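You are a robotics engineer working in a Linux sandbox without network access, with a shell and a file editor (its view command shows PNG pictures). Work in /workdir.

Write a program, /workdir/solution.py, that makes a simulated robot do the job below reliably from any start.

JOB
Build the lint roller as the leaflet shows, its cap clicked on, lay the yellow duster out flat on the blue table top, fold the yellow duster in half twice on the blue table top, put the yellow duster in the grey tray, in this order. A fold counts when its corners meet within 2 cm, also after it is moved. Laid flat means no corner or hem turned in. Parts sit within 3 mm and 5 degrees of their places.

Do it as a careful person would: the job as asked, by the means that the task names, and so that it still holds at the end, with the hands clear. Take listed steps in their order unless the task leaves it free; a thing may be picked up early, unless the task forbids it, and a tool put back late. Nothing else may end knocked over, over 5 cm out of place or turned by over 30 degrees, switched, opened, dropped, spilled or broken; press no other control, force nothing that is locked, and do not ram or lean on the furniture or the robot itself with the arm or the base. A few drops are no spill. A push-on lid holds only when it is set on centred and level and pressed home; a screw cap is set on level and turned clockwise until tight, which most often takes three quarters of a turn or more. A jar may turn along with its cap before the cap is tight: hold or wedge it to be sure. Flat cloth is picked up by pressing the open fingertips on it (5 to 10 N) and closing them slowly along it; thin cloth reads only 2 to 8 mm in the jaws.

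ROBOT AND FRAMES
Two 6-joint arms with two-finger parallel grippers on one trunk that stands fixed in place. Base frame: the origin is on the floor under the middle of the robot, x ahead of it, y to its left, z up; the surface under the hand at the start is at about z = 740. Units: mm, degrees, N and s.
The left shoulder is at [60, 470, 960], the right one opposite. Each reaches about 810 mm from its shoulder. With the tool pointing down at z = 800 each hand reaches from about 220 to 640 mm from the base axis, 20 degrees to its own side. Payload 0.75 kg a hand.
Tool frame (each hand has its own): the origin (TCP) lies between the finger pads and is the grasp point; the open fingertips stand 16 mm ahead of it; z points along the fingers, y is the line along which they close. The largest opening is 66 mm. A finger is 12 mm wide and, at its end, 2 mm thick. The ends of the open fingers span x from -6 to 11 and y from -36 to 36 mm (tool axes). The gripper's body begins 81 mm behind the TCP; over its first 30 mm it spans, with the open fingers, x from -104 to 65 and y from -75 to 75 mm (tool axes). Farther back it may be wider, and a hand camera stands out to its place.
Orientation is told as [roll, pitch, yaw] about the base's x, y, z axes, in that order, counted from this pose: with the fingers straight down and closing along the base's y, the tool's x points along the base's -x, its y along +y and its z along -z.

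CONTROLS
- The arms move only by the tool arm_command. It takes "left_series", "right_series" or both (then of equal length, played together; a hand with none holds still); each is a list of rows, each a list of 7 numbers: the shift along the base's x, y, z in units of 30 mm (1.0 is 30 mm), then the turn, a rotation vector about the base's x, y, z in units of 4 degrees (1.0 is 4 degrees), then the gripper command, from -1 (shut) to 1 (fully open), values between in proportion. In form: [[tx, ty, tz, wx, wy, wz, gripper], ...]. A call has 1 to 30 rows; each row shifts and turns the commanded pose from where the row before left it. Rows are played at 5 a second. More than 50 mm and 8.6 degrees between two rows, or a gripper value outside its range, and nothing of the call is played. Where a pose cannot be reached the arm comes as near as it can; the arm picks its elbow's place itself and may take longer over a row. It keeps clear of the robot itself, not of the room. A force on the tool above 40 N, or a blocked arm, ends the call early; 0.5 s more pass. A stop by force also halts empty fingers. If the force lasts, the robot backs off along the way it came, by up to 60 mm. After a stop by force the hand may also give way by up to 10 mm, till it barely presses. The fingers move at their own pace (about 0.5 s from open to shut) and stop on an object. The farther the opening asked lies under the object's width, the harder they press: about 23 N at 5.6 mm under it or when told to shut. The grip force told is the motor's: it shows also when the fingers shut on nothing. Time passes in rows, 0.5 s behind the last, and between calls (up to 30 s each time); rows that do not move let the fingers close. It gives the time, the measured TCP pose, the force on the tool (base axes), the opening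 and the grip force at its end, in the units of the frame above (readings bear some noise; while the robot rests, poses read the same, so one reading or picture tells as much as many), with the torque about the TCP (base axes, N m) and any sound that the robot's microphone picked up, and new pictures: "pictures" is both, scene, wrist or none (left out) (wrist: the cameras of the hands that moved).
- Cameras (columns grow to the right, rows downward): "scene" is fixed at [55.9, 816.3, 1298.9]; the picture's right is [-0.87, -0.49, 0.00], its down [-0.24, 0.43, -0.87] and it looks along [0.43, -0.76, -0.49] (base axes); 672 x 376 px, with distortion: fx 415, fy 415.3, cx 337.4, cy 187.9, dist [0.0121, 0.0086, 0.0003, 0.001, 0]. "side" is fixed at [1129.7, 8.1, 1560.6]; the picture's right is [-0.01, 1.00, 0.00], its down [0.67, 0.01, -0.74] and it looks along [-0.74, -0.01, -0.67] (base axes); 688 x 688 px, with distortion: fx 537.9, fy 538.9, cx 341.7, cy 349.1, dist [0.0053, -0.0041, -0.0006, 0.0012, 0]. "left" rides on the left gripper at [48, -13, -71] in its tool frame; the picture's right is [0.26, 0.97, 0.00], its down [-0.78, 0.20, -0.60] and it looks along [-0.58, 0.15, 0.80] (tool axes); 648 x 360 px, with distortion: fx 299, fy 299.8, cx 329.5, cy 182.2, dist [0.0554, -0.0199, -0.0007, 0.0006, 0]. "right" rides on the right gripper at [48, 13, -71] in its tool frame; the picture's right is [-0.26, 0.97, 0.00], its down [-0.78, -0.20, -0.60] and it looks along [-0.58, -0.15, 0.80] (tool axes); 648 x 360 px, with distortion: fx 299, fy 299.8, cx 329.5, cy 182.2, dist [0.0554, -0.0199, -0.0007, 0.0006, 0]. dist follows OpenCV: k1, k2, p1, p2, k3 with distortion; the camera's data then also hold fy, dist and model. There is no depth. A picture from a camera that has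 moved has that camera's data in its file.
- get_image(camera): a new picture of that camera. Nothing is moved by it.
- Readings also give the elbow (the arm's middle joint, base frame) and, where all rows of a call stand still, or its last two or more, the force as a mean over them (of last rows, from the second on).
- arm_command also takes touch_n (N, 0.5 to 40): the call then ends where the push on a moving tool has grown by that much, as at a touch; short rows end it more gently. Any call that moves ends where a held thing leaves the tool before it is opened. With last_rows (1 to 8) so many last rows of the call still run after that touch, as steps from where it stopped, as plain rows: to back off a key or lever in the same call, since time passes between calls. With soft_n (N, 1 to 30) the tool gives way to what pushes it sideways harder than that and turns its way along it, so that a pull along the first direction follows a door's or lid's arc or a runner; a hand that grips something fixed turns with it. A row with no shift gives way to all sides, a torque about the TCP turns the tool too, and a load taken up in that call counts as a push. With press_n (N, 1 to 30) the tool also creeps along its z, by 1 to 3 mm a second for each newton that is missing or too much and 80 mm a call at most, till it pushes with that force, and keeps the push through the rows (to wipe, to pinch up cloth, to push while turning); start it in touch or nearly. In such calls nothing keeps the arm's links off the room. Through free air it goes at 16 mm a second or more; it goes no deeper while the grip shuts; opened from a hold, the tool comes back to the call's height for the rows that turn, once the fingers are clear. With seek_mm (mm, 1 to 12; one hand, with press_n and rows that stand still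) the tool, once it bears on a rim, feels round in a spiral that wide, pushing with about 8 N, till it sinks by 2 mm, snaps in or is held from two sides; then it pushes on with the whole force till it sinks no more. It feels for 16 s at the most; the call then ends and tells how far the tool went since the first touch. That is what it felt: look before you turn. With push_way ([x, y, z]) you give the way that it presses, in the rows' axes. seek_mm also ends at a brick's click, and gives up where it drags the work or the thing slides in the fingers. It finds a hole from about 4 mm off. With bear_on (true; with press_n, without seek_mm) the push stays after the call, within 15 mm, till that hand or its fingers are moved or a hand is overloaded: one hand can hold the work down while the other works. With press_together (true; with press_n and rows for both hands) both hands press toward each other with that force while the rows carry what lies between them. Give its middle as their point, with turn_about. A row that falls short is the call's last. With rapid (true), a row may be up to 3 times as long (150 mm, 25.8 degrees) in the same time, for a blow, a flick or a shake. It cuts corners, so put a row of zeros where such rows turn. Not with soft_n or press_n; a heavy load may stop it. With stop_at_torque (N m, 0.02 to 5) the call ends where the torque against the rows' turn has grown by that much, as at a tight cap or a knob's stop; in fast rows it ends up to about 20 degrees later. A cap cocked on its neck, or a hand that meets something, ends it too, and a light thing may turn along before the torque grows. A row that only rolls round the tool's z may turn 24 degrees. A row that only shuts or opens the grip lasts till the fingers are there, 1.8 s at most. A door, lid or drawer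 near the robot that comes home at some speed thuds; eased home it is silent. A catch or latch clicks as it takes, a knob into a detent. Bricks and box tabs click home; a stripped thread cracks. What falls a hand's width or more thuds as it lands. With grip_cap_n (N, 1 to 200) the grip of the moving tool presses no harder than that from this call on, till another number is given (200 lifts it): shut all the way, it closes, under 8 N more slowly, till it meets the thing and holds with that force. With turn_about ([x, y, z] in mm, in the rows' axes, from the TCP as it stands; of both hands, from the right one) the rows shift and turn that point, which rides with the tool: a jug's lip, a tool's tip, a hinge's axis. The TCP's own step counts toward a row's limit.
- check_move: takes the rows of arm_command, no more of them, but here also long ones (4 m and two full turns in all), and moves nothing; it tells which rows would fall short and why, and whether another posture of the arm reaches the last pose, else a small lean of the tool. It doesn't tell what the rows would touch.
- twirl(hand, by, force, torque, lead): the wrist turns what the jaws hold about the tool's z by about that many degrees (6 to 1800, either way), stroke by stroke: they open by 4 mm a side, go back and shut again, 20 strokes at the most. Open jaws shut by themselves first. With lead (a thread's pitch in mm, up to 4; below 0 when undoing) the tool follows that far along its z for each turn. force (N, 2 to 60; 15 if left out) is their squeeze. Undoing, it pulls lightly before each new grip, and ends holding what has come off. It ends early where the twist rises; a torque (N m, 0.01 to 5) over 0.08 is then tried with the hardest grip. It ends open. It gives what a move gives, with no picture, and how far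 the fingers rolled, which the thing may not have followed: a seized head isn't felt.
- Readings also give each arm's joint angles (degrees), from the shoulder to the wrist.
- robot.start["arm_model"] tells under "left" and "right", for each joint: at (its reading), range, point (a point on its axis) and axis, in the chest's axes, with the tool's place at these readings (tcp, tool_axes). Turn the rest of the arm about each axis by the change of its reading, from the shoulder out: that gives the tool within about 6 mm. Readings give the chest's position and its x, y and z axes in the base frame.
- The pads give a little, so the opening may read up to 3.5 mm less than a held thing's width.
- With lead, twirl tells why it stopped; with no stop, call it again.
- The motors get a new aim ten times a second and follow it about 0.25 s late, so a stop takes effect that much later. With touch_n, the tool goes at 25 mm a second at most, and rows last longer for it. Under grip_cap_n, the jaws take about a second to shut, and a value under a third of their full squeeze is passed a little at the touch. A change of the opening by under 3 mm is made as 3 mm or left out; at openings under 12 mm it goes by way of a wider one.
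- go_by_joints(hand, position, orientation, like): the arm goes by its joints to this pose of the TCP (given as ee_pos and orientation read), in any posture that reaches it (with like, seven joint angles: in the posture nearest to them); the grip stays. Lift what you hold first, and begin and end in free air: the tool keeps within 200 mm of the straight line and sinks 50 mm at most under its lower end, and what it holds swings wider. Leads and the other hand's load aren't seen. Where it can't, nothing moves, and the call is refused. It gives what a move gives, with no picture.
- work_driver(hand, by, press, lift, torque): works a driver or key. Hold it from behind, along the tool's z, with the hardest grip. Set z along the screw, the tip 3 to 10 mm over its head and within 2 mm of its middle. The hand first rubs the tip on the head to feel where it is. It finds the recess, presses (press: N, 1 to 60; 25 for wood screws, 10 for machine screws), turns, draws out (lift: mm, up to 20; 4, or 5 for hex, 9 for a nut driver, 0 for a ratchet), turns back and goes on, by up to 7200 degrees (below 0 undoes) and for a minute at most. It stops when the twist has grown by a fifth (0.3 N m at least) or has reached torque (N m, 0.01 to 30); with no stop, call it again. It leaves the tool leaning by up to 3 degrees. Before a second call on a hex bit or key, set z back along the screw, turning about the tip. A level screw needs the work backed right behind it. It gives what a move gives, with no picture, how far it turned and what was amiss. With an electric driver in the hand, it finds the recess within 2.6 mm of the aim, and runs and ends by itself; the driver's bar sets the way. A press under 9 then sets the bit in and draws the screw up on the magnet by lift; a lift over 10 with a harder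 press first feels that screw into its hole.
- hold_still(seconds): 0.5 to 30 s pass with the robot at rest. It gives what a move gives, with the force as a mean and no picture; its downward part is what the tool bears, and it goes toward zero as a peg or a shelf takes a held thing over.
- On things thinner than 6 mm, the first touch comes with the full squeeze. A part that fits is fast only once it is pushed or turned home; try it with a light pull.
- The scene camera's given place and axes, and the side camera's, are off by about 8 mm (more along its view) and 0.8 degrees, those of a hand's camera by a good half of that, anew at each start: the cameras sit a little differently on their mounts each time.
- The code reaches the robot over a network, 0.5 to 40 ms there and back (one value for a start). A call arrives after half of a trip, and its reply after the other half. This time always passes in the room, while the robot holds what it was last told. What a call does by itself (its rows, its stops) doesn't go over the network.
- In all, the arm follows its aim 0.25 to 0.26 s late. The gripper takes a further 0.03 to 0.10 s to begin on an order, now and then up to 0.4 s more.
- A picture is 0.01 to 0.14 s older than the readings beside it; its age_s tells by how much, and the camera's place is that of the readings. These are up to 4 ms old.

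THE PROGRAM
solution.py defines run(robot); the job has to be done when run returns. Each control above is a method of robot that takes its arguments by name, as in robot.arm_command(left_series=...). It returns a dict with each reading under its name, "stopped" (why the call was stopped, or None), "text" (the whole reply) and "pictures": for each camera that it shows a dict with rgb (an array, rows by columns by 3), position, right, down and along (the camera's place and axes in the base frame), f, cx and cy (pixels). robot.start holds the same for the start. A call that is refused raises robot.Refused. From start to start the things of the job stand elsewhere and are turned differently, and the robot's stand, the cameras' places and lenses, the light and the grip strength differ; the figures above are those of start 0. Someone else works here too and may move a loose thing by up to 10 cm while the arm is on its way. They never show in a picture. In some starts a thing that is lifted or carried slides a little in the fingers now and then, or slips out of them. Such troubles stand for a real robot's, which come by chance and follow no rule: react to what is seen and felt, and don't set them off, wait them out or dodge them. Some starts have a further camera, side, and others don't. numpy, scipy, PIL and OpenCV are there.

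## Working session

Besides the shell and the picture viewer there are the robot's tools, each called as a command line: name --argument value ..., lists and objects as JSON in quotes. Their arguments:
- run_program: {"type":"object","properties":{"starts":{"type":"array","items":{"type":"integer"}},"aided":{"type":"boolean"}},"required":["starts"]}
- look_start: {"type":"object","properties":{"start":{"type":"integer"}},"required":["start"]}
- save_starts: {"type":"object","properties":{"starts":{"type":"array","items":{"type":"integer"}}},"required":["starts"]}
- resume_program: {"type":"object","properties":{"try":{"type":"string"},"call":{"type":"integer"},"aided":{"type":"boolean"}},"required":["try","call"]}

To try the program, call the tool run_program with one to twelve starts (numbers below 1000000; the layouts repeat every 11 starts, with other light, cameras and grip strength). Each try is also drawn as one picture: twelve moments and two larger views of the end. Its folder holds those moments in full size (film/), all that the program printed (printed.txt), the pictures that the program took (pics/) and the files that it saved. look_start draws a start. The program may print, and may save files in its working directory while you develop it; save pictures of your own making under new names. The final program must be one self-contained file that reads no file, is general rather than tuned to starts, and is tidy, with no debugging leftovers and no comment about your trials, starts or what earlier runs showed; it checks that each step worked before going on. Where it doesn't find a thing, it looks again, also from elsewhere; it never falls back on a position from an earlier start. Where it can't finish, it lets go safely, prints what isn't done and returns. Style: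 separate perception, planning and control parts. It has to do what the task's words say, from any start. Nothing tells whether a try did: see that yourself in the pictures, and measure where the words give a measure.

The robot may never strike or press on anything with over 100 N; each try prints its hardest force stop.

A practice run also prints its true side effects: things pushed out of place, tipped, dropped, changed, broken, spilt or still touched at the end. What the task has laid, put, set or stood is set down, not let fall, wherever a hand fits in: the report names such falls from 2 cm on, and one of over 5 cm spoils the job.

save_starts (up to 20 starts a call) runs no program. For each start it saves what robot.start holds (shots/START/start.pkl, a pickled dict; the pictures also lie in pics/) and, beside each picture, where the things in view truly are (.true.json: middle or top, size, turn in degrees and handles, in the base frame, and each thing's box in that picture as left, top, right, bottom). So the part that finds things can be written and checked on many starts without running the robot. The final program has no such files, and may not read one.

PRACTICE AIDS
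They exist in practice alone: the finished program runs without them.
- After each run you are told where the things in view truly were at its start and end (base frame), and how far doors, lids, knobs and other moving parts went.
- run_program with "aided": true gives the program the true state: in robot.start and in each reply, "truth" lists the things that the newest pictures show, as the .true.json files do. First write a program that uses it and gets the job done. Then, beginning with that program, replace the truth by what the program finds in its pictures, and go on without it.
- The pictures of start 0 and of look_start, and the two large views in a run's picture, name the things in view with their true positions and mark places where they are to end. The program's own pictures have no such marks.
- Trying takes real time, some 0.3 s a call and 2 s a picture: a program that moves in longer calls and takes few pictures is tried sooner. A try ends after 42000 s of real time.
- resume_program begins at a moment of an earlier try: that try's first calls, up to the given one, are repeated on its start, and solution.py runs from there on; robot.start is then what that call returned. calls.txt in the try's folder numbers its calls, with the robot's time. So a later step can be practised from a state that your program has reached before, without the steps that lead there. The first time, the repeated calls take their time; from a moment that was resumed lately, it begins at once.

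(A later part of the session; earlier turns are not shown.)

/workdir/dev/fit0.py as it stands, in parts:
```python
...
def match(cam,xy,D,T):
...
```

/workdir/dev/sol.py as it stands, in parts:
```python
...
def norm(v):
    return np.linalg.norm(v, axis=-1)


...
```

View /workdir/view/m.png

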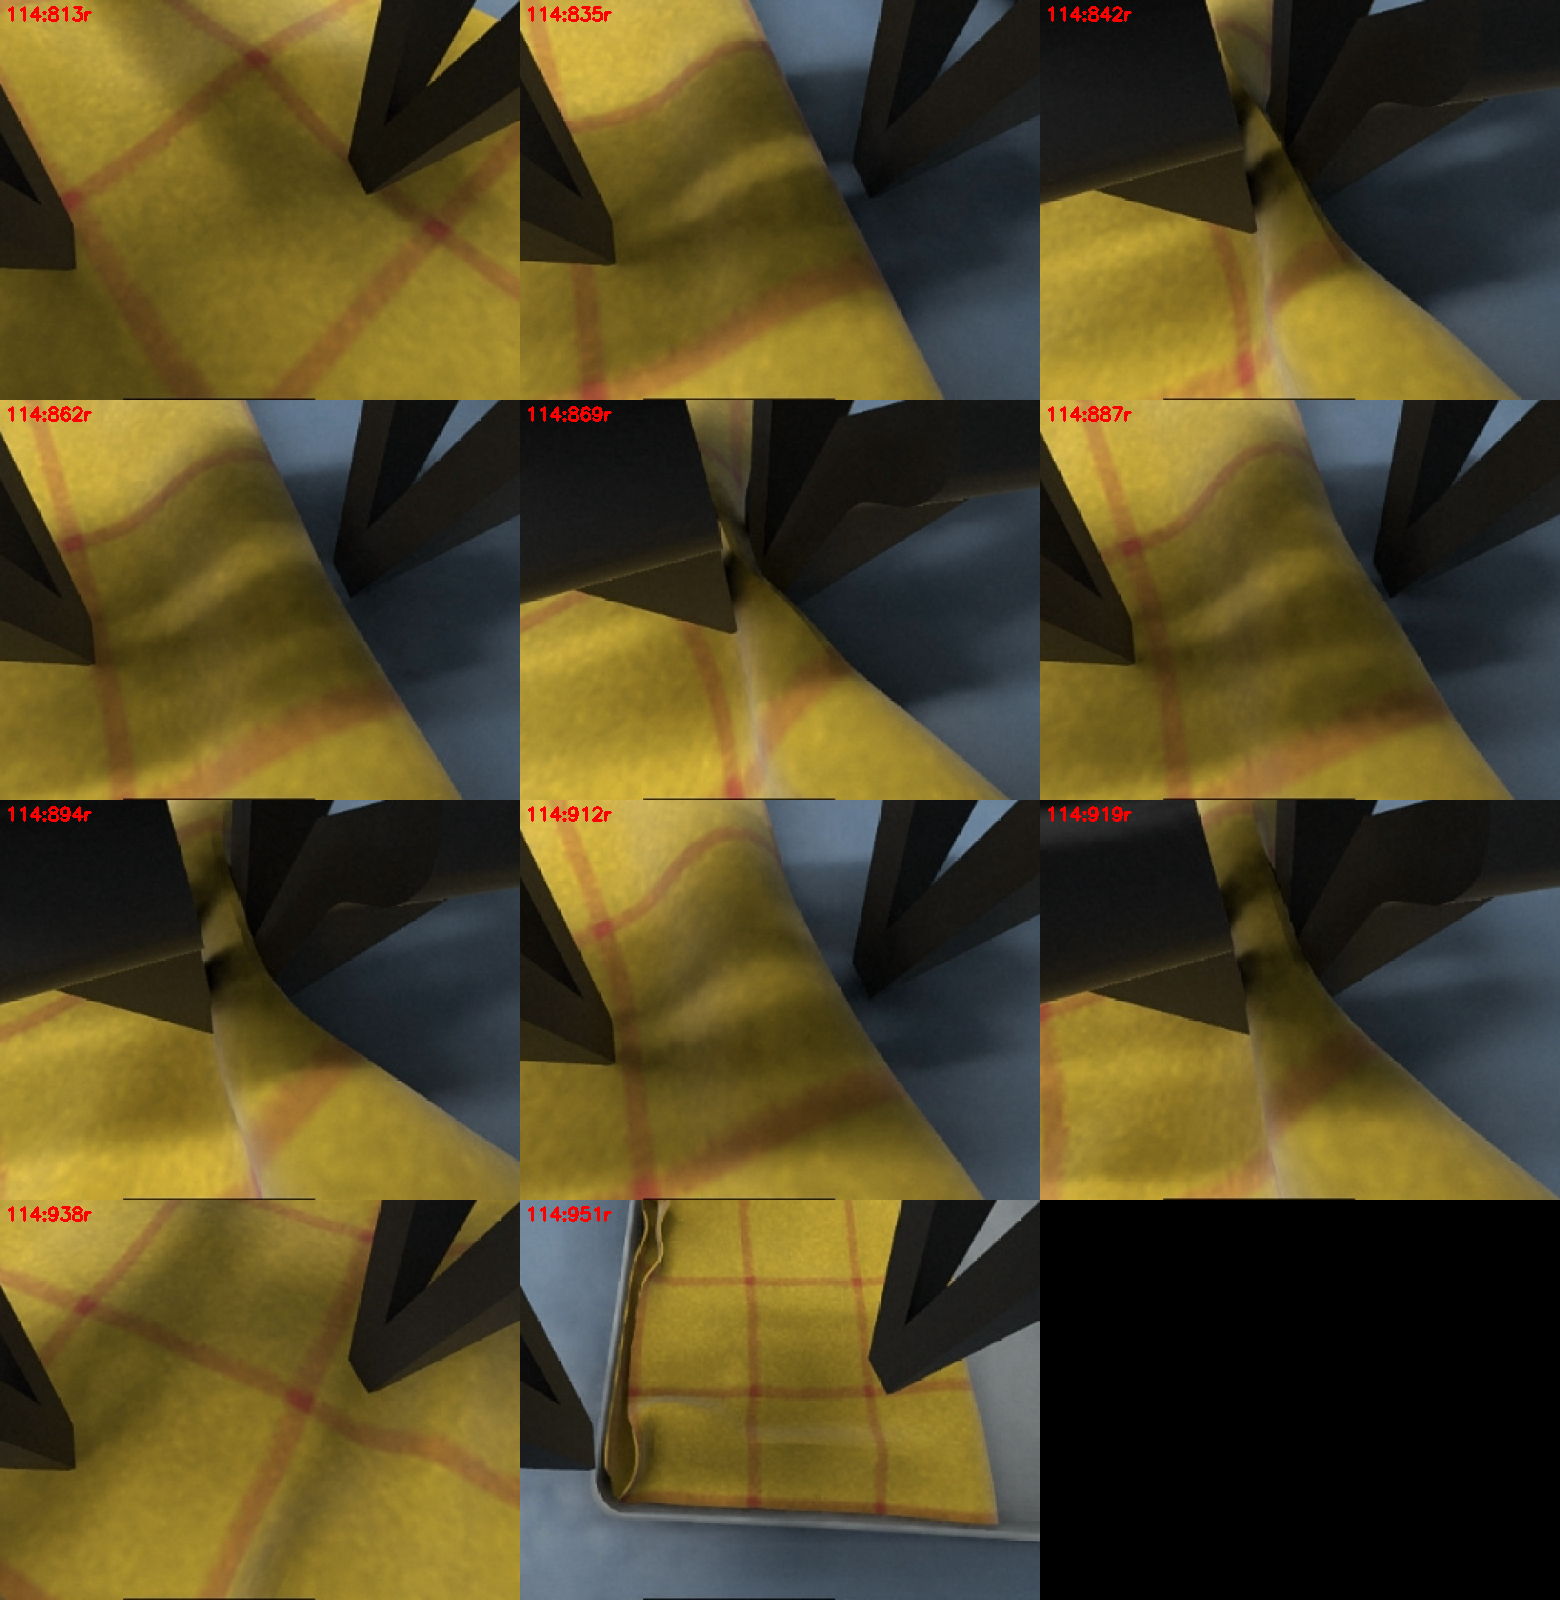

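```bash
cd /workdir; grep -aE "gathered|scooped|stop" runs/131_start114/out.txt | cut -c1-200; echo; grep -aE "scooped [0-9]" runs/1[01]*/out.txt | cut -c1-80; cat dev/hooks.py | head -60
```

```text
[837] t=1180 rt=126   gathered [8.6] [array([ 407.1, -100.9,  743.3])]
[843] t=1183 rt=149 scooped 5.1 [[309, 30, 750], [317, 29, 742], [321, 31, 743], [321, 42, 741]] open 0.24 top 780.0 
[864] t=1216 rt=239   gathered [6.2] [array([415.2, -88.6, 743.5])]
[870] t=1220 rt=257 scooped 5.1 [[294, 26, 750], [303, 29, 742], [306, 31, 743], [304, 41, 741]] open 0.24 top 778.0 
[889] t=1249 rt=326   gathered [6.2] [array([416.5, -76.1, 743.3])]
[895] t=1254 rt=351 scooped 5.1 [[293, 17, 750], [301, 22, 742], [304, 24, 743], [302, 33, 741]] open 0.23 top 781.0 
  [913] main/put_in_tray/take_packet/gather/play stop: stopped in row 13 (right hand): the held thing left the tool; the commanded pose is now the measured one | sound: None
[914] t=1282 rt=416   gathered [6.6] [array([422.8, -91.9, 744.9])]
[920] t=1286 rt=430 scooped 6.6 [[301, -4, 749], [310, 2, 742], [313, 4, 743], [310, 13, 741]] open 0.23 top 795.0 

runs/100_start58/out.txt:[969] t=1453 rt=911 scooped 2.6 [[302, -31, 746], [310,
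runs/101_start58/out.txt:[969] t=1454 rt=839 scooped 3.6 [[288, -47, 748], [302,
runs/102_start58/out.txt:[940] t=1449 rt=61 scooped 9.2 [[283, -44, 748], [298, 
runs/102_start58/out.txt:[940] t=1449 rt=61 =REL scooped 9.2 [[-5, -5, 5], [10, 
runs/103_start58/out.txt:[938] t=1446 rt=64 scooped 3.6 [[310, -33, 748], [324, 
runs/103_start58/out.txt:[938] t=1446 rt=64 =REL scooped 3.6 [[-4, -5, 5], [10, 
runs/107_start68/out.txt:[1290] t=1842 rt=5213 scooped 10.3 [[342, -10, 755], [3
runs/113_start77/out.txt:[1066] t=1537 rt=4450 scooped 3.1 [[304, -17, 742], [29
runs/113_start79/out.txt:[1514] t=2085 rt=5885 scooped 7.9 [[353, -17, 753], [34
runs/113_start82/out.txt:[1412] t=2022 rt=5470 scooped 3.8 [[267, 20, 753], [269
runs/113_start84/out.txt:[1015] t=1383 rt=3819 scooped 6.8 [[291, -127, 748], [2
runs/113_start87/out.txt:[1172] t=1579 rt=4484 scooped 10.1 [[295, -31, 745], [3
runs/118_start73/out.txt:[1047] t=1398 rt=1261 scooped 10.8 [[310, -99, 752], [3
runs/119_start73/out.txt:[1024] t=1362 rt=133 scooped 4.2 [399.5 -39.6 745.3] [[


# ---------------- development hooks (never in the final file) ----------------
import sys, pickle, time, traceback, os
np.set_printoptions(suppress=True, linewidth=200, precision=1)
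NAMES={'lint roller handle':'stand','bearing ring':'ring','roller drum':'drum','fresh lint roll':'roll','roller end cap':'cap','roller cover':'cover','yellow duster':'duster','grey tray':'tray','leaflet':'leaflet'}
class Spy:
    def __init__(s, robot):
        s.r=robot; s.start=robot.start; s.Refused=robot.Refused; s.log=[]; s.truth={}; s.n=0; s.t0=time.time(); s.keep('start',{},robot.start)
    def keep(s,name,kw,r):
        d={k:v for k,v in r.items() if k!='text'}; d['call']=name; d['n']=s.n; d['kw']=kw
        f=sys._getframe(2); tags=[]
        while f and f.f_code.co_name!='run': tags.append(f.f_code.co_name); f=f.f_back
        d['tag']='/'.join(tags[::-1])
        if RIG[0] is not None: d['arms']={h:(a.offsets.copy(),tuple(a.mount)) for h,a in RIG[0].arms.items()}
        if d.get('pictures'): d['pictures']={c:{**p,'rgb':cv2.imencode('.jpg',np.asarray(p['rgb']),[1,95,cv2.IMWRITE_JPEG_SAMPLING_FACTOR,cv2.IMWRITE_JPEG_SAMPLING_FACTOR_444])[1]} for c,p in d['pictures'].items()}
        s.log.append(d)
        for t in r.get('truth',[]):
            if t['name'] in NAMES: s.truth[NAMES[t['name']]]=t
        if r.get('stopped') or r.get('heard'): print(f'  [{s.n}] {d["tag"]} stop:',r.get('stopped'),'| sound:',r.get('heard'))
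    def __getattr__(s,name):
        def call(**kw):
            r=getattr(s.r,name)(**kw); s.n+=1; s.keep(name,kw,r); return r
        return call
RIG=[None]; SPY=[None]
def note(*a): print(f'[{SPY[0].n}] t={RIG[0].reply["time_s"]:.0f} rt={time.time()-SPY[0].t0:.0f}',*a)
def plain(x):
    if isinstance(x,Body): return ('B',x.name,tuple(x.pose))
    if isinstance(x,Pose): return ('P',tuple(x))
    return x
def unplain(x):
    if isinstance(x,tuple) and isinstance(x[0],str): return Body(x[1],Pose(*x[2])) if x[0]=='B' else Pose(*x[1])
    return x
def checkpoint(rig,name):
    st=dict(n=SPY[0].n,arms={h:(a.offsets,tuple(a.mount)) for h,a in rig.arms.items()},openings=dict(rig.openings),held={h:plain(b) for h,b in rig.held.items()},
            bodies={n:plain(b) for n,b in rig.scene.bodies.items()},leaflet=plain(rig.scene.leaflet),tray=plain(rig.scene.tray),front=rig.scene.front)
    pickle.dump(st,open(f'ck_{name}.pkl','wb')); note('checkpoint',name)
def restore(rig,path):
    st=pickle.load(open(path,'rb'))
    for h,(o,m) in st['arms'].items(): rig.arms[h].offsets=o; rig.arms[h].mount=Pose(*m)
    rig.openings=st['openings']; rig.held={h:unplain(b) for h,b in st['held'].items()}
    rig.scene.bodies={n:unplain(b) for n,b in st['bodies'].items()}; rig.scene.leaflet=unplain(st['leaflet']); rig.scene.tray=unplain(st['tray'])
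    SPY[0].n=st['n']; rig.scene.front=st.get('front') or rig.scene.bodies['stand'].pose.p[0]-280
def run(robot):
    sys.stdout=open('out.txt','w',buffering=1)
    spy=SPY[0]=Spy(robot); rig=RIG[0]=Rig(spy)
    try: main(rig,spy)
    except Exception: traceback.print_exc(file=sys.stdout)
    pickle.dump(spy.log,open('log.pkl','wb'))
```

```bash
cd /workdir; for f in runs/12[23]_*/out.txt; do awk '/checkpoint turned/{t=1} /checkpoint fold2|anew/{t=0} /=FLAP/{match($0,/ w [0-9.]+/); printf "%s%s ", t?"L2":"L1", substr($0,RSTART+2,RLENGTH-2)}' $f; echo; done | tr ' ' '\n' | paste - - 2>/dev/null | head -0; for f in runs/12[23]_*/out.txt runs/113_*/out.txt; do awk '/checkpoint turned/{t=1} /checkpoint fold2|anew/{t=0} /=FLAP/{match($0,/ w [0-9.]+/); print (t?"L2":"L1"), substr($0,RSTART+2,RLENGTH-2)}' $f; done | sort | uniq -c | awk '{printf "%s:%s(%s) ",$2,$3,$1}'; echo; grep -ah "=L scooped" runs/12*/out.txt | cut -c1-170; grep -aA3 "scooped 3" runs/113_*/out.txt runs/10[13]*/out.txt | grep -a GAPS | cut -c1-120
```

```text
L1:1.4(1) L1:1.5(2) L1:1.6(1) L1:1.7(20) L1:1.8(24) L1:1.9(21) L1:2.0(8) L1:2.1(19) L1:2.2(9) L1:2.3(10) L1:2.4(6) L1:2.5(3) L1:2.6(2) L1:2.7(1) L1:3.1(1) L1:3.9(1) L1:7.0(1) L1:7.5(1) L1:8.1(1) L2:11.2(2) L2:2.0(1) L2:2.2(1) L2:2.4(1) L2:2.5(1) L2:2.6(2) L2:2.7(3) L2:2.9(2) L2:3.0(1) L2:3.1(5) L2:3.2(1) L2:3.6(2) L2:3.7(1) L2:3.8(1) L2:4.1(1) L2:4.2(2) L2:4.4(1) L2:4.7(2) L2:4.8(1) L2:5.0(1) L2:5.3(1) L2:8.5(1) L2:8.6(2) 
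[844] t=1185 rt=173 =L scooped w 3.3 [ 423.3 -122.1  749.2] [[5, 18, 8], [13, 9, -5], [10, 11, -4], [-1, 20, -4]]
[846] t=1187 rt=140 =L scooped w 4.2 [ 410.  -118.9  746.4] [[12, 27, 28], [10, 11, -4], [0, 26, 8], [7, 30, 25]]
runs/113_start77/out.txt-[1066] t=1537 rt=4450 GAPS [ 3.  5.  8. 14. 16. 21.] rel [[6, 6, 0], [0, 1, -1], [-8, -10, -1],
runs/113_start77/out.txt-[1069] t=1545 rt=4510 GAPS [ 2.  4.  6. 23. 25. 28.] rel [[6, 7, 0], [4, 5, -1], [-12, -15, -1]
runs/113_start82/out.txt-[1412] t=2022 rt=5470 GAPS [ 4.  4.  9. 12. 13. 15.] rel [[-6, -6, 6], [-4, -2, -1], [6, 4, -3]
runs/113_start82/out.txt-[1415] t=2030 rt=5517 GAPS [ 2.  5.  7. 18. 20. 24.] rel [[-9, -13, 4], [0, 3, -2], [7, 5, -2],
runs/101_start58/out.txt-[969] t=1454 rt=839 GAPS [ 6.  8.  9. 10. 16. 19.] rel [[-3, -4, 4], [11, 2, -2], [1, 0, -2], [
runs/101_start58/out.txt-[972] t=1462 rt=895 GAPS [11. 12. 12. 14. 23. 26.] rel [[-7, -9, 1], [14, 6, -2], [3, 1, 0], [-
```

```bash
cd /workdir; python3 - <<'F'
import glob,re,numpy as np
np.set_printoptions(suppress=True,linewidth=200,precision=0)
rows={1:[],2:[]}
for f in sorted(glob.glob('runs/*/out.txt')):
    r=f.split('/')[1]
    if int(r[:3])<104: continue
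    for l in open(f,errors='ignore'):
        m=re.match(r'\[(\d+)\].*RECT \((\d+)\.0, 175.0\) sides \[([^\]]*)\] faults \[([^\]]*)\] (\[\[.*?\]\])',l)
        if not m: continue
        c=np.array(eval(m[5])); d=np.sort(np.linalg.norm(c[:,None,:2]-c[None,:,:2],axis=2)[np.triu_indices(4,1)])
        s=np.array(m[3].split(),float); fl=np.array(m[4].split(),float)
        if m[2]=='350': rows[1].append((d[1],r,m[1],s,fl,d[:2]))
        elif c[:,1].mean()>-200: rows[2].append((d[-1],r,m[1],s,fl,(c-c.mean(0)).round().astype(int)[:,:2].tolist()))
for k in (1,2):
    seen=set()
    for g,r,n,s,fl,d in sorted(rows[k],key=lambda x:x[0]):
        if (r,round(int(n)/60)) in seen: continue
        seen.add((r,round(int(n)/60)))
        if g<60: print(k,round(g),r,n,s,fl,d)
F
```

```text
1 3 123_start119 1048 [174. 346. 176. 362.] [4. 4.] [2. 3.]
1 4 123_start117 831 [177. 360. 173. 355.] [34.  4.] [1. 4.]
1 4 123_start119 1072 [358. 172. 352. 178.] [3. 4.] [2. 4.]
1 6 122_start108 1102 [174. 348. 174. 362.] [26.  3.] [4. 6.]
1 6 122_start108 1126 [360. 175. 350. 174.] [3. 2.] [4. 6.]
1 7 122_start107 786 [176. 346. 178. 361.] [16.  4.] [6. 7.]
1 7 113_start77 885 [171. 347. 179. 360.] [43.  4.] [4. 7.]
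1 7 107_start68 1135 [175. 350. 170. 370.] [5. 6.] [6. 7.]
1 8 122_start107 812 [359. 175. 351. 177.] [2. 2.] [7. 8.]
1 8 118_start73 860 [359. 175. 355. 174.] [6. 3.] [4. 8.]
1 9 122_start101 880 [181. 346. 168. 362.] [8. 6.] [3. 9.]
1 9 123_start120 833 [175. 352. 177. 360.] [25.  4.] [2. 9.]
1 9 113_start84 786 [175. 348. 177. 360.] [18.  4.] [4. 9.]
1 9 107_start74 881 [172. 355. 177. 359.] [25.  3.] [7. 9.]
1 9 123_start112 799 [358. 174. 358. 177.] [6. 6.] [1. 9.]
1 11 113_start84 811 [360. 177. 350. 175.] [4. 4.] [ 5. 11.]
1 11 123_start121 841 [358. 171. 356. 176.] [6. 4.] [ 7. 11.]
1 11 122_start100 673 [174. 345. 179. 358.] [29.  4.] [ 4. 11.]
1 11 122_start100 699 [360. 173. 356. 176.] [5. 2.] [ 5. 11.]
1 13 113_start82 1236 [176. 349. 176. 360.] [21.  5.] [ 8. 13.]
1 13 123_start114 657 [176. 345. 175. 362.] [28.  4.] [ 3. 13.]
1 14 113_start79 1349 [361. 170. 352. 176.] [3. 3.] [ 7. 14.]
1 14 123_start113 836 [175. 351. 176. 356.] [10.  5.] [ 4. 14.]
1 16 107_start64 689 [175. 352. 177. 368.] [5. 4.] [10. 16.]
1 16 107_start64 713 [362. 175. 350. 177.] [3. 4.] [11. 16.]
1 20 107_start72 891 [174. 358. 176. 359.] [27.  4.] [10. 20.]
1 22 107_start75 915 [172. 361. 173. 359.] [12.  7.] [11. 22.]
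1 22 122_start106 1206 [171. 355. 171. 362.] [6. 6.] [ 5. 22.]
1 22 107_start70 942 [169. 349. 159. 363.] [5. 8.] [14. 22.]
1 23 107_start75 941 [357. 175. 360. 177.] [14.  8.] [11. 23.]
1 26 107_start73 757 [160. 365. 181. 359.] [17.  8.] [14. 26.]
1 28 123_start118 974 [360. 179. 350. 168.] [9. 7.] [ 4. 28.]
2 8 123_start112 932 [175. 172. 179. 178.] [7. 5.] [[4, 2], [-2, 2], [0, 1], [-2, -4]]
2 9 118_start73 1029 [175. 172. 172. 176.] [3. 2.] [[1, 2], [-1, 0], [-3, 2], [4, -4]]
2 9 123_start112 916 [175. 168. 179. 178.] [7. 4.] [[4, -2], [-1, 4], [1, 2], [-5, -4]]
2 9 119_start73 1002 [174. 169. 177. 175.] [3. 3.] [[2, -1], [0, 2], [2, 3], [-3, -5]]
2 9 120_start73 1002 [174. 168. 178. 175.] [3. 3.] [[2, -1], [0, 2], [2, 3], [-3, -5]]
2 9 121_start73 1002 [174. 169. 177. 175.] [3. 3.] [[2, -1], [0, 2], [2, 3], [-3, -5]]
2 9 123_start121 974 [176. 174. 179. 178.] [4. 5.] [[4, 3], [2, 0], [0, 0], [-4, -2]]
2 12 122_start108 1259 [174. 171. 176. 178.] [6. 2.] [[6, 0], [-2, -2], [-6, 2], [2, 0]]
2 12 113_start77 1031 [176. 173. 177. 178.] [6. 4.] [[4, -5], [0, 2], [-4, 5], [0, -3]]
2 12 123_start120 991 [173. 177. 181. 180.] [8. 7.] [[4, 0], [4, -3], [1, 2], [-8, 0]]
2 13 113_start77 1051 [178. 175. 175. 176.] [5. 4.] [[5, 3], [-2, -1], [-6, -3], [3, 0]]
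2 13 113_start82 1374 [177. 172. 182. 179.] [7. 4.] [[-4, 3], [-3, 5], [3, -6], [5, -2]]
2 13 123_start120 975 [175. 176. 179. 177.] [8. 5.] [[3, -2], [2, -4], [2, 0], [-6, 6]]
2 13 123_start113 1015 [178. 180. 178. 178.] [10.  6.] [[7, -2], [-5, 3], [-6, 0], [3, -1]]
2 14 122_start101 1048 [175. 171. 180. 178.] [8. 6.] [[8, 1], [-4, 3], [-6, 1], [1, -6]]
2 14 122_start107 966 [173. 170. 179. 180.] [7. 3.] [[7, 0], [-3, 2], [2, 0], [-7, -2]]
2 14 107_start68 1275 [179. 174. 177. 187.] [10.  6.] [[-3, 8], [-3, -4], [-1, -1], [6, -3]]
2 15 123_start114 832 [183. 178. 178. 181.] [8. 6.] [[-5, 6], [-4, -3], [0, -5], [9, 2]]
2 15 123_start117 988 [177. 171. 180. 174.] [16.  3.] [[3, -3], [4, 2], [3, 4], [-10, -3]]
2 15 127_start114 823 [184. 180. 180. 180.] [15. 10.] [[8, 1], [0, 5], [-4, 3], [-4, -8]]
2 15 128_start114 823 [183. 180. 181. 180.] [16. 10.] [[8, 1], [0, 5], [-4, 3], [-4, -8]]
2 15 131_start114 824 [179. 177. 180. 181.] [9. 6.] [[-8, -1], [0, -4], [3, -2], [4, 8]]
2 15 122_start101 1065 [176. 178. 178. 176.] [9. 4.] [[1, -9], [3, 4], [0, 6], [-5, -2]]
2 15 123_start117 1006 [178. 173. 179. 178.] [6. 4.] [[4, 0], [1, 4], [-1, 6], [-3, -10]]
2 15 127_start114 806 [180. 178. 180. 182.] [39.  9.] [[0, 8], [-4, 0], [-2, -4], [8, -5]]
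2 15 131_start114 806 [180. 178. 180. 183.] [40.  9.] [[0, 8], [-4, 0], [-2, -4], [8, -5]]
2 16 123_start119 1219 [178. 175. 173. 181.] [13.  8.] [[4, 7], [2, -2], [-1, 0], [-5, -6]]
2 17 131_start114 877 [176. 174. 184. 181.] [12.  8.] [[-8, -5], [1, -3], [4, -1], [2, 9]]
2 17 113_start79 1499 [178. 175. 170. 184.] [8. 6.] [[2, 1], [-2, -7], [-4, -2], [5, 9]]
2 18 122_start100 855 [175. 181. 185. 178.] [10.  8.] [[-6, 7], [-5, -2], [0, -5], [11, 0]]
2 19 122_start100 871 [185. 185. 182. 177.] [13.  9.] [[6, 8], [-3, 4], [-5, 0], [2, -12]]
2 21 122_start106 1385 [176. 168. 177. 177.] [7. 4.] [[3, 5], [0, 6], [3, 2], [-7, -13]]
2 21 113_start84 976 [169. 180. 175. 184.] [15.  9.] [[5, 0], [2, -6], [4, -3], [-11, 10]]
2 22 113_start84 996 [181. 166. 180. 176.] [13.  8.] [[-1, 6], [6, 4], [2, 4], [-8, -14]]
2 29 107_start70 1060 [153. 172. 180. 174.] [6. 4.] [[4, 13], [10, 1], [-20, 0], [6, -13]]
2 31 123_start118 1091 [179. 178. 176. 179.] [13. 10.] [[5, 10], [-1, -20], [-3, 3], [0, 6]]
2 49 123_start118 1255 [181. 186. 174. 174.] [15. 11.] [[10, 2], [10, -28], [-2, 20], [-16, 4]]
```

```bash
cd /workdir; cat dev/v.py; for r in 123_start118 122_start106; do grep -aE "=FLAP|=RED|=SWEPT|=IRON|GAPS|=FOLD|landed|FLAT" runs/$r/out.txt | cut -c1-210 | tail -n +1 | head -48; done
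```

```text
import pickle,cv2,numpy as np,glob,sys
class Pic(dict):
    def __getitem__(s,k):
        v=dict.__getitem__(s,k)
        return cv2.imdecode(v,1) if k=='rgb' and np.ndim(v)<3 else v
def logof(run):
    log=pickle.load(open(glob.glob(f'/workdir/runs/{run}*/log.pkl')[0],'rb'))
    for d in log:
        if d.get('pictures'): d['pictures']={c:Pic(p) for c,p in d['pictures'].items()}
    return log
def pics(log,cam=None):
    return [(i,c,p) for i,d in enumerate(log) for c,p in d.get('pictures',{}).items() if cam is None or c==cam or (isinstance(cam,tuple) and c in cam)]
def mont(ims,name='m',cols=3,labels=None,size=None):
    ims=[np.ascontiguousarray(i).copy() for i in ims]
    if size is None: size=(ims[0].shape[1],ims[0].shape[0])
    ims=[cv2.resize(i,size,interpolation=cv2.INTER_AREA if i.shape[1]>size[0] else cv2.INTER_CUBIC) for i in ims]
    ims=[np.dstack([i]*3) if i.ndim==2 else i for i in ims]
    if labels is not None:
        for i,l in zip(ims,labels): cv2.putText(i,str(l),(5,20),0,0.6,(255,0,0),2)
    while len(ims)%cols: ims.append(np.zeros_like(ims[0]))
    m=np.vstack([np.hstack(ims[i:i+cols]) for i in range(0,len(ims),cols)])
    cv2.imwrite(f'/workdir/view/{name}.png',m[...,::-1])
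def view_of(d,h):
    import sol
    a=sol.Arm(h); a.offsets=d['arms'][h][0]; a.mount=sol.Pose(*d['arms'][h][1])
    return sol.View(a,d['pictures'][h],d)
def draw(v,bodies,scale=3,crop=None,others=(),flats=False):
    import sol
    im=cv2.resize(v.rgb,None,fx=scale,fy=scale,interpolation=cv2.INTER_CUBIC)
    im=(255*(im/255.)**0.7).astype(np.uint8)
    for b,c in zip(bodies,[(255,0,0),(0,255,0),(0,0,255),(255,255,0),(255,0,255)]):
        p,_=sol.outline(v,b,others,flats)
        for u in v.project(b.pose.to_world(p)): cv2.circle(im,tuple(int(x) for x in (u+.5)*scale),1,c,-1)
    im=im[::-1,::-1]
    if crop: im=im[crop[1]*scale:crop[3]*scale,crop[0]*scale:crop[2]*scale]
    return im
def ck(path):
    import sol
    st=pickle.load(open('/workdir/runs/'+path,'rb'))
    f=lambda x:(sol.Body(x[1],sol.Pose(*x[2])) if x[0]=='B' else sol.Pose(*x[1])) if isinstance(x,tuple) else x
    st['held']={h:f(b) for h,b in st['held'].items()}; st['bodies']={h:f(b) for h,b in st['bodies'].items()}; st['leaflet']=f(st['leaflet']); st['tray']=f(st['tray'])
    return st
np.set_printoptions(suppress=True,linewidth=200,precision=1)
def scatter(x,y,c,xr,yr,size=(760,170),step=None):
    im=np.full((size[1],size[0],3),255,np.uint8)
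    f=lambda a,b:(int((a-xr[0])/(xr[1]-xr[0])*size[0]),int((yr[1]-b)/(yr[1]-yr[0])*size[1]))
    if step:
        for g in np.arange(np.ceil(yr[0]/step)*step,yr[1],step): cv2.line(im,f(xr[0],g),f(xr[1],g),(215,215,215)); cv2.putText(im,f'{g:.1f}',f(xr[0],g),0,.35,(0,0,0))
    for a,b,k in zip(x,y,c): cv2.circle(im,f(a,b),2,{'r':(255,0,0),'b':(0,0,255),'k':(0,0,0),'g':(0,160,0)}[k],-1)
    im[0]=0; im[:,0]=0
    return im
def film(runs,cams=('side',),after=32,cols=4,size=(380,320),crop=(130,250,510,570),sel=None):
    ims=[];lab=[]
    for r in runs:
        log=logof(r); P=[(log[i]['n'],c,p) for i,c,p in pics(log,cams) if log[i]['n']>after]
        if sel is not None: P=[P[k] for k in sel if -len(P)<=k<len(P)]
        for n,c,p in P:
            im=np.asarray(p['rgb'])
            if c=='side': im=im[crop[1]:crop[3],crop[0]:crop[2]]
            elif c!='scene': im=im[::-1,::-1]
            ims.append(cv2.resize(im,size,interpolation=cv2.INTER_AREA)); lab.append(f'{r.split("start")[-1]}:{n}{c[0]}')
        while len(runs)>1 and len(ims)%cols: ims.append(np.zeros_like(ims[0])); lab.append('')
    mont(ims,cols=cols,labels=lab)
def sils(run,cols=5,size=(300,300),sel=None):
    fs=sorted(glob.glob(f'/workdir/runs/{run}/sil_*.png'),key=lambda f:int(f.split('sil_')[1].split('_')[0]))
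    if sel is not None: fs=[f for f in fs if sel(int(f.split('sil_')[1].split('_')[0]),f)]
    return [cv2.resize(cv2.imread(f)[...,::-1],size,interpolation=cv2.INTER_AREA) for f in fs],[run.split('start')[-1]+':'+f.split('sil_')[1][:-4] for f in fs]
def side(run,ns=None,size=(300,300),after=33):
    log=logof(run); P=[(log[i]['n'],p) for i,c,p in pics(log,'side') if (log[i]['n'] in ns if ns else log[i]['n']>after)]
    return [cv2.resize(np.asarray(p['rgb'])[80:560,100:580],size,interpolation=cv2.INTER_AREA) for n,p in P],[f'{run.split("start")[-1]}:{n}' for n,p in P]
def cat(*parts,cols=5,name='m'): mont(sum((p[0] for p in parts),[]),name,cols,sum((p[1] for p in parts),[]))
def wrist(run,ns=None,size=(300,230),tag=None,crop=(150,40,490,300)):
    log=logof(run); P=[(log[i]['n'],c,p) for i,c,p in pics(log,('left','right')) if (log[i]['n'] in ns if ns else tag in log[i]['tag'])]
    return [cv2.resize(np.asarray(p['rgb'])[::-1,::-1][crop[1]:crop[3],crop[0]:crop[2]],size,interpolation=cv2.INTER_AREA) for n,c,p in P],[f'{run.split("start")[-1]}:{n}{c[0]}' for n,c,p in P]
import re
def sil_at(run,pat,size=(300,300),kind='over'):
    ns=[(int(re.match(r'\[(\d+)',l).group(1)),l) for l in open(f'/workdir/runs/{run}/out.txt') if re.search(pat,l) and l[0]=='[']
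    fs={int(f.split('sil_')[1].split('_')[0]):f for f in glob.glob(f'/workdir/runs/{run}/sil_*.png')}
    ims=[];lab=[]
    for n,l in ns:
        k=max(x for x in fs if x<=n); ims.append(cv2.resize(cv2.imread(fs[k])[...,::-1],size,interpolation=cv2.INTER_AREA)); lab.append(f'{run.split("start")[-1]}:{n} '+' '.join(l.split()[-2:])[:9]*('hem' in pat))
    return ims,lab
[628] t=874 rt=2435   =FLAP right [31.8 21.7] seen 31 0.079 w 2.1 h 10 moved [18. -0.] rel [[0.0, -23.0, -1.0]]
[649] t=901 rt=2536   =FLAP left [26.3 15.8] seen 29 0.029 w 1.8 h 10 moved [16.  3.] rel [[0.0, -5.0, -1.0]]
[668] t=936 rt=2630 FLAT? sides [319.1 357.1 322.8 352.9] cut 12.0 stray 12.0 area 0.822 [[539, 76, 741], [251, 64, 741], [269, -276, 741], [537, -278, 741]] open 0.91 top 755.0 
[762] t=1081 rt=3212   =FLAP right [27.5 17.1] seen 25 0.109 w 2.3 h 10 moved [18.  0.] rel [[1.0, -16.0, 7.0]]
[784] t=1109 rt=3377   =FLAP left [26.9 16. ] seen 29 0.148 w 1.8 h 7 moved [21.  2.] rel [[-4.0, -17.0, 12.0]]
[803] t=1144 rt=3521 FLAT? sides [350.7 356.5 354.3 355.3] cut 7.7 stray 4.7 area 0.914 [[242, 71, 741], [587, 68, 751], [597, -274, 745], [249, -274, 753]] open 0.99 top 753.0 
[810] t=1150 rt=3530 GAPS [342. 345. 345. 348. 481. 495.]
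[846] t=1203 rt=3685   =FLAP right [28.2 19. ] seen 27 0.12 w 1.8 h 9 moved [21. -1.] rel [[2.0, -11.0, 25.0]]
[869] t=1232 rt=3787   =FLAP left [26.8 11.2] seen 26 0.173 w 2.3 h 8 moved [16. -2.] rel [[-0.0, -3.0, 2.0]]
[884] t=1252 rt=3931 landed [446.   50.9 752.5] [ 439.4 -263.2  750.7] [442.9  52. ] [ 438.  -262.9] [[446, 54, 754], [479, 55, 751], [470, -282, 745], [441, -274, 775]] open 0.49 top 775.0 
[885] t=1253 rt=3937   =RED left 9.0 0.033 flap 30.3 miss 22.1 lat
[886] t=1254 rt=3942   =RED right 32.0 0.142 flap 31.3 miss -3.4 lat
[900] t=1271 rt=4056 landed [435.9  52.8 747.9] [ 441.7 -263.3  750.2] [436.5  52.2] [ 441.4 -262.7] [[436, 56, 749], [479, 55, 752], [470, -283, 745], [443, -274, 775]] open 0.48 top 775.0 
[901] t=1272 rt=4061   =RED left None -0.003 flap 49.3 miss None lat
[902] t=1272 rt=4067   =RED right 32.0 0.138 flap 26.3 miss -0.5 lat
[907] t=1279 rt=4106 =SWEPT [[492, 43, 760], [487, 52, 751], [470, -283, 743], [472, -286, 744]] open 0.49 top 768.0 
[907] t=1279 rt=4106 GAPS [  4.  10. 327. 330. 335. 338.] rel [[12, 162, 10], [7, 170, 2], [-10, -164, -6], [-8, -168, -6]]
[922] t=1296 rt=4195 =IRON [[498, 37, 758], [490, 53, 750], [470, -283, 743], [472, -287, 745]] open 0.49 top 766.0 
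[922] t=1296 rt=4195 GAPS [  4.  18. 321. 325. 337. 340.] rel [[16, 157, 9], [8, 173, 1], [-12, -163, -6], [-10, -167, -4]]
[936] t=1312 rt=4270 =IRON [[506, 26, 744], [490, 53, 750], [470, -283, 744], [472, -287, 746]] open 0.49 top 761.0 
[936] t=1312 rt=4270 GAPS [  4.  31. 311. 315. 337. 340.] rel [[22, 149, -2], [6, 176, 4], [-14, -160, -2], [-12, -164, 0]]
[939] t=1322 rt=4279 =FOLD1 [[506, 26, 744], [490, 53, 750], [470, -283, 744], [472, -287, 746]] open 0.49 top 761.0 
[939] t=1322 rt=4279 GAPS [  4.  31. 311. 315. 337. 340.] rel [[22, 149, -2], [6, 176, 4], [-14, -160, -2], [-12, -164, 0]]
[950] t=1338 rt=4293 GAPS [  4.  31. 311. 315. 337. 340.]
[974] t=1390 rt=4407 GAPS [  4.  28. 320. 323. 342. 345.]
[1005] t=1443 rt=4550   =FLAP right [30.9 25.5] seen 26 0.07 w 3.2 h 9 moved [23.  3.] rel []
[1024] t=1467 rt=4678   =FLAP left [35.1 28. ] seen 26 0.077 w 8.5 h 5 moved [20.  7.] rel [[-6.0, -20.0, 21.0], [-5.0, 13.0, 13.0]]
[1039] t=1487 rt=4792 landed [417.2  -9.3 750.8] [ 421.3 -123.5  750.8] [417.4  -9.9] [ 421.6 -123.4] [[415, 12, 777], [413, -19, 766], [442, 16, 744], [446, 18, 747]] open 0.24 top 777.0 
[1040] t=1488 rt=4796   =RED left 35.0 0.062 flap 29.8 miss -6.5 lat
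[1041] t=1489 rt=4800   =RED right 29.5 0.046 flap 29.8 miss -1.3 lat
[1046] t=1495 rt=4835 =SWEPT [[455, 22, 751], [447, -12, 749], [449, 17, 741], [452, 19, 743]] open 0.26 top 771.0 
[1046] t=1495 rt=4835 GAPS [ 4.  4.  8. 29. 31. 35.] rel [[4, 10, 5], [-4, -24, 3], [-2, 6, -5], [1, 8, -3]]
[1059] t=1511 rt=4894 =IRON [[454, 22, 749], [445, -12, 749], [447, 16, 741], [450, 19, 743]] open 0.26 top 767.0 
[1059] t=1511 rt=4894 GAPS [ 4.  5.  9. 28. 31. 35.] rel [[5, 11, 4], [-4, -23, 4], [-2, 5, -4], [1, 8, -2]]
[1075] t=1528 rt=4956 =IRON [[454, 22, 747], [448, -8, 750], [446, 15, 741], [449, 18, 743]] open 0.26 top 765.0 
[1075] t=1528 rt=4956 GAPS [ 4.  6. 11. 23. 26. 31.] rel [[5, 10, 2], [-1, -20, 5], [-3, 3, -4], [0, 6, -2]]
[1078] t=1538 rt=4964 =FOLD2 [[454, 22, 747], [448, -8, 750], [446, 15, 741], [449, 18, 743]] open 0.26 top 765.0 
[1078] t=1538 rt=4964 GAPS [ 4.  6. 11. 23. 26. 31.] rel [[5, 10, 2], [-1, -20, 5], [-3, 3, -4], [0, 6, -2]]
[1091] t=1559 rt=4982 GAPS [ 4.  6. 11. 23. 26. 31.]
[1109] t=1584 rt=5039 GAPS [ 4.  5.  9. 24. 27. 31.]
[1121] t=1598 rt=5084 GAPS [ 4.  5.  9. 23. 26. 30.] rel [[-1, 10, 2], [9, -18, 4], [-4, 2, -4], [-3, 6, -2]]
[1129] t=1612 rt=5187 GAPS [ 5.  6. 10. 20. 24. 28.] rel [[-1, 10, 2], [8, -16, 3], [-4, 0, -4], [-4, 5, -2]]
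[1133] t=1622 rt=5236 GAPS [ 5. 12. 17. 23. 25. 25.] rel [[10, 2, -6], [-2, -18, -27], [-6, 8, 16], [-2, 8, 18]]
[1141] t=1631 rt=5318 GAPS [ 4. 12. 16. 24. 25. 26.] rel [[10, 3, -6], [-2, -18, -26], [-6, 8, 16], [-2, 7, 18]]
[1151] t=1643 rt=5388 GAPS [ 4. 13. 17. 18. 21. 22.] rel [[10, 0, -5], [-2, -14, -30], [-6, 8, 16], [-2, 7, 19]]
[1157] t=1647 rt=5409 =SWEPT [[439, -345, 776], [427, -359, 751], [424, -337, 797], [428, -337, 800]] open 0.25 top 800.0 
[1157] t=1647 rt=5409 GAPS [ 4. 14. 17. 18. 22. 22.] rel [[10, 0, -5], [-2, -14, -30], [-6, 8, 16], [-2, 8, 19]]
[1162] t=1653 rt=5416 GAPS [ 4. 14. 17. 18. 22. 22.]
[986] t=1451 rt=4820   =FLAP right [25.5 18. ] seen 29 0.093 w 2.2 h 9 moved [19. -0.] rel [[-2.0, -13.0, 11.0]]
[1006] t=1478 rt=4957   =FLAP left [26.6 11.7] seen 30 0.096 w 1.8 h 6 moved [17. -2.] rel [[-3.0, -0.0, -4.0]]
[1025] t=1513 rt=5054 FLAT? sides [347.1 356.7 352.4 352.1] cut 10.2 stray 6.3 area 0.983 [[573, 28, 746], [574, -316, 741], [229, -329, 741], [220, 9, 741]] open 0.98 top 755.0 
[1032] t=1520 rt=5062 GAPS [338. 344. 345. 354. 481. 496.]
[1062] t=1569 rt=5174   =FLAP right [29.2 18.8] seen 32 0.123 w 2.2 h 6 moved [19. -1.] rel [[-2.0, -13.0, 0.0]]
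[1080] t=1592 rt=5261   =FLAP left [27.5  9.9] seen 31 0.107 w 1.9 h 8 moved [17.  2.] rel [[-4.0, -1.0, -2.0]]
[1095] t=1612 rt=5334 landed [445.8  -4.6 747.6] [ 430.8 -322.8  751.1] [447.7  -6.5] [ 430.5 -323.4] [[471, 13, 748], [463, -338, 741], [428, -335, 751], [442, -4, 747]] open 0.5 top 763.0 
[1096] t=1613 rt=5338   =RED left 31.5 0.043 flap 34.8 miss -9.9 lat
[1097] t=1614 rt=5343   =RED right 20.0 0.122 flap 35.8 miss 3.0 lat
[1111] t=1631 rt=5416 landed [453.3  -8.1 750.3] [ 428.2 -323.   749.8] [451.9  -5.8] [ 428.4 -322.3] [[475, 9, 748], [462, -335, 741], [425, -336, 750], [449, -7, 750]] open 0.5 top 762.0 
[1112] t=1632 rt=5419   =RED left 27.5 0.098 flap 26.8 miss 5.4 lat
[1113] t=1632 rt=5422   =RED right 19.0 0.122 flap 38.3 miss 0.8 lat
[1127] t=1650 rt=5492 landed [449.7  -5.5 748.9] [ 424.9 -321.5  750.9] [449.8  -5.3] [ 424.5 -321.6] [[472, 13, 748], [476, -334, 741], [422, -334, 751], [446, -5, 748]] open 0.5 top 764.0 
[1128] t=1650 rt=5495   =RED left 25.5 0.12 flap 30.8 miss 1.7 lat
[1129] t=1651 rt=5498   =RED right 4.5 0.064 flap 39.3 miss 15.8 lat
[1143] t=1668 rt=5563 landed [444.   -4.5 748.2] [ 418.1 -322.   749.4] [445.8  -5.2] [ 421.  -321.5] [[469, 17, 748], [476, -331, 741], [415, -334, 750], [440, -4, 748]] open 0.5 top 772.0 
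[1144] t=1669 rt=5566   =RED left 24.5 0.111 flap 32.8 miss -2.0 lat
[1145] t=1670 rt=5569   =RED right None 0.002 flap 53.8 miss None lat
[1150] t=1676 rt=5597 =SWEPT [[499, 18, 745], [476, -332, 741], [466, -331, 751], [477, 2, 750]] open 0.51 top 757.0 
[1150] t=1676 rt=5597 GAPS [ 10.  27. 333. 334. 351. 351.] rel [[20, 179, -2], [-4, -171, -6], [-14, -170, 4], [-2, 163, 3]]
[1163] t=1691 rt=5650 =IRON [[477, 19, 745], [461, -332, 741], [459, -333, 744], [462, 8, 753]] open 0.5 top 753.0 
[1163] t=1691 rt=5650 GAPS [  2.  19. 340. 341. 351. 352.] rel [[12, 178, -1], [-4, -172, -5], [-6, -174, -2], [-3, 168, 7]]
[1178] t=1706 rt=5695 =IRON [[447, 27, 746], [457, -325, 741], [454, -327, 744], [433, 15, 753]] open 0.5 top 755.0 
[1178] t=1706 rt=5695 GAPS [  4.  18. 341. 343. 352. 354.] rel [[-1, 180, 0], [9, -172, -5], [6, -174, -2], [-15, 168, 7]]
[1192] t=1721 rt=5743 =IRON [[429, 26, 745], [454, -320, 741], [451, -324, 746], [413, 11, 751]] open 0.49 top 759.0 
[1192] t=1721 rt=5743 GAPS [  5.  22. 334. 337. 347. 351.] rel [[-8, 178, -1], [17, -168, -5], [14, -172, 0], [-24, 163, 5]]
[1195] t=1732 rt=5753 =FOLD1 [[429, 26, 745], [454, -320, 741], [451, -324, 746], [413, 11, 751]] open 0.49 top 759.0 
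[1195] t=1732 rt=5753 GAPS [  5.  22. 334. 337. 347. 351.] rel [[-8, 178, -1], [17, -168, -5], [14, -172, 0], [-24, 163, 5]]
[1206] t=1747 rt=5768 GAPS [  5.  22. 334. 337. 347. 351.]
[1230] t=1800 rt=5891 GAPS [  5.  23. 332. 335. 344. 347.]
[1267] t=1858 rt=6062   =FLAP right [38.7 30.7] seen None 0.016 w 4.2 h 8 moved [19.  0.] rel []
[1289] t=1886 rt=6178   =FLAP left [34.9 25.5] seen 12 0.085 w 3.0 h 7 moved [17.  3.] rel [[-4.0, -13.0, 16.0], [-2.0, 3.0, 11.0]]
[1304] t=1906 rt=6275 landed [377.3 -23.1 751.2] [ 360.1 -131.1  750.8] [376.5 -22.5] [ 359.4 -130.4] [[376, -7, 766], [409, 5, 741], [411, 1, 745], [374, -24, 764]] open 0.24 top 777.0 
[1305] t=1907 rt=6279   =RED left 27.0 0.094 flap 15.8 miss 12.3 lat
[1306] t=1908 rt=6284   =RED right 23.833333333333336 0.095 flap 39.0 miss 1.3 lat
[1320] t=1925 rt=6364 landed [377.6 -20.3 749.7] [ 361.1 -127.4  751.6] [378.  -20.2] [ 360.1 -128. ] [[376, -5, 764], [420, 7, 741], [422, 2, 745], [375, -21, 762]] open 0.25 top 776.0 
[1321] t=1926 rt=6367   =RED left 26.0 0.096 flap 33.3 miss -1.6 lat
[1322] t=1926 rt=6371   =RED right 29.333333333333336 0.088 flap 36.5 miss -5.7 lat
[1327] t=1932 rt=6394 =SWEPT [[419, -1, 750], [421, 6, 741], [424, 1, 745], [416, -14, 744]] open 0.26 top 772.0 
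[1327] t=1932 rt=6394 GAPS [ 5.  6.  7. 13. 17. 21.] rel [[-1, 1, 5], [1, 8, -4], [4, 3, 0], [-4, -12, -1]]
[1340] t=1951 rt=6459 =IRON [[424, 1, 744], [423, 3, 741], [426, -1, 744], [416, -16, 745]] open 0.25 top 764.0 
[1340] t=1951 rt=6459 GAPS [ 2.  3.  5. 18. 19. 20.] rel [[2, 4, 0], [1, 6, -2], [4, 2, 0], [-6, -13, 2]]
[1356] t=1968 rt=6531 =IRON [[421, 5, 744], [419, 6, 741], [422, 2, 744], [412, -13, 745]] open 0.25 top 764.0 
[1356] t=1968 rt=6531 GAPS [ 2.  3.  5. 18. 20. 20.] rel [[2, 5, 0], [0, 6, -2], [4, 2, 0], [-6, -13, 2]]
[1369] t=1986 rt=6600 =IRON [[423, 2, 744], [420, 3, 741], [423, -1, 743], [413, -16, 745]] open 0.25 top 764.0 
[1369] t=1986 rt=6600 GAPS [ 3.  3.  5. 18. 20. 21.] rel [[3, 5, 1], [0, 6, -2], [3, 2, 0], [-7, -13, 2]]
[1372] t=1996 rt=6609 =FOLD2 [[423, 2, 744], [420, 3, 741], [423, -1, 743], [413, -16, 745]] open 0.25 top 764.0 
[1372] t=1996 rt=6609 GAPS [ 3.  3.  5. 18. 20. 21.] rel [[3, 5, 1], [0, 6, -2], [3, 2, 0], [-7, -13, 2]]
```

```bash
cd /workdir; cat dev/stacks.py; time python3 dev/stacks.py '12[23]_*' 7
```

```text
import sys,glob,re; sys.path.insert(0,'/workdir/dev')
from v import *
import sol
ims=[];lab=[]
for d in sorted(sum((glob.glob('/workdir/runs/'+p) for p in sys.argv[1].split(',')),[])):
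    log=logof(d.split('/')[-1]); txt=open(d+'/out.txt').read(); byn={x['n']:x for x in log}
    for m in re.finditer(r'\[(\d+)\][^\n]*(=FOLD1|=FOLD2|=END) (\[\[.*?\]\])',txt):
        n=int(m[1]); c=np.array(eval(m[3]),float)
        views=[view_of(byn[k],'right') for k in range(n,n+8) if k in byn and 'right' in byn[k].get('pictures',{}) and 'gaze' in byn[k]['tag']]
        if m[2]!='=FOLD1': views=views[:1]
        groups=[c] if m[2]!='=FOLD1' else [c[np.argsort(c[:,1])[k:k+2]] for k in (2,0)]
        for g in groups:
            mid=g[g[:,2].argmin(),:2]; grid=sol.level_grid(mid-65,mid+65,g[:,2].min()+3,0.5)
            if not views: continue
            v=max(views,key=lambda v:v.sample(v.free.astype(np.float32),v.project(grid)).sum())
            im=cv2.remap(v.rgb,*np.moveaxis(v.project(grid).astype(np.float32),2,0),cv2.INTER_CUBIC)
            for p in g:
                q=v.on_level(v.project(p),grid[0,0,2])[0,:2]; cv2.circle(im,tuple(int(x) for x in ((q-mid+65)*2)[::-1]),2,(0,0,255),-1)
            ims.append(im[::-1,::-1]); lab.append(f"{d[-2:]}{m[2]} {np.max(sol.norm(g[:,None,:2]-g[None,:,:2])):.0f}")
mont(ims,cols=int(sys.argv[2]) if len(sys.argv)>2 else 4,labels=lab,size=(300,300))
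real	0m3.607s
user	0m3.350s
sys	0m0.388s
```

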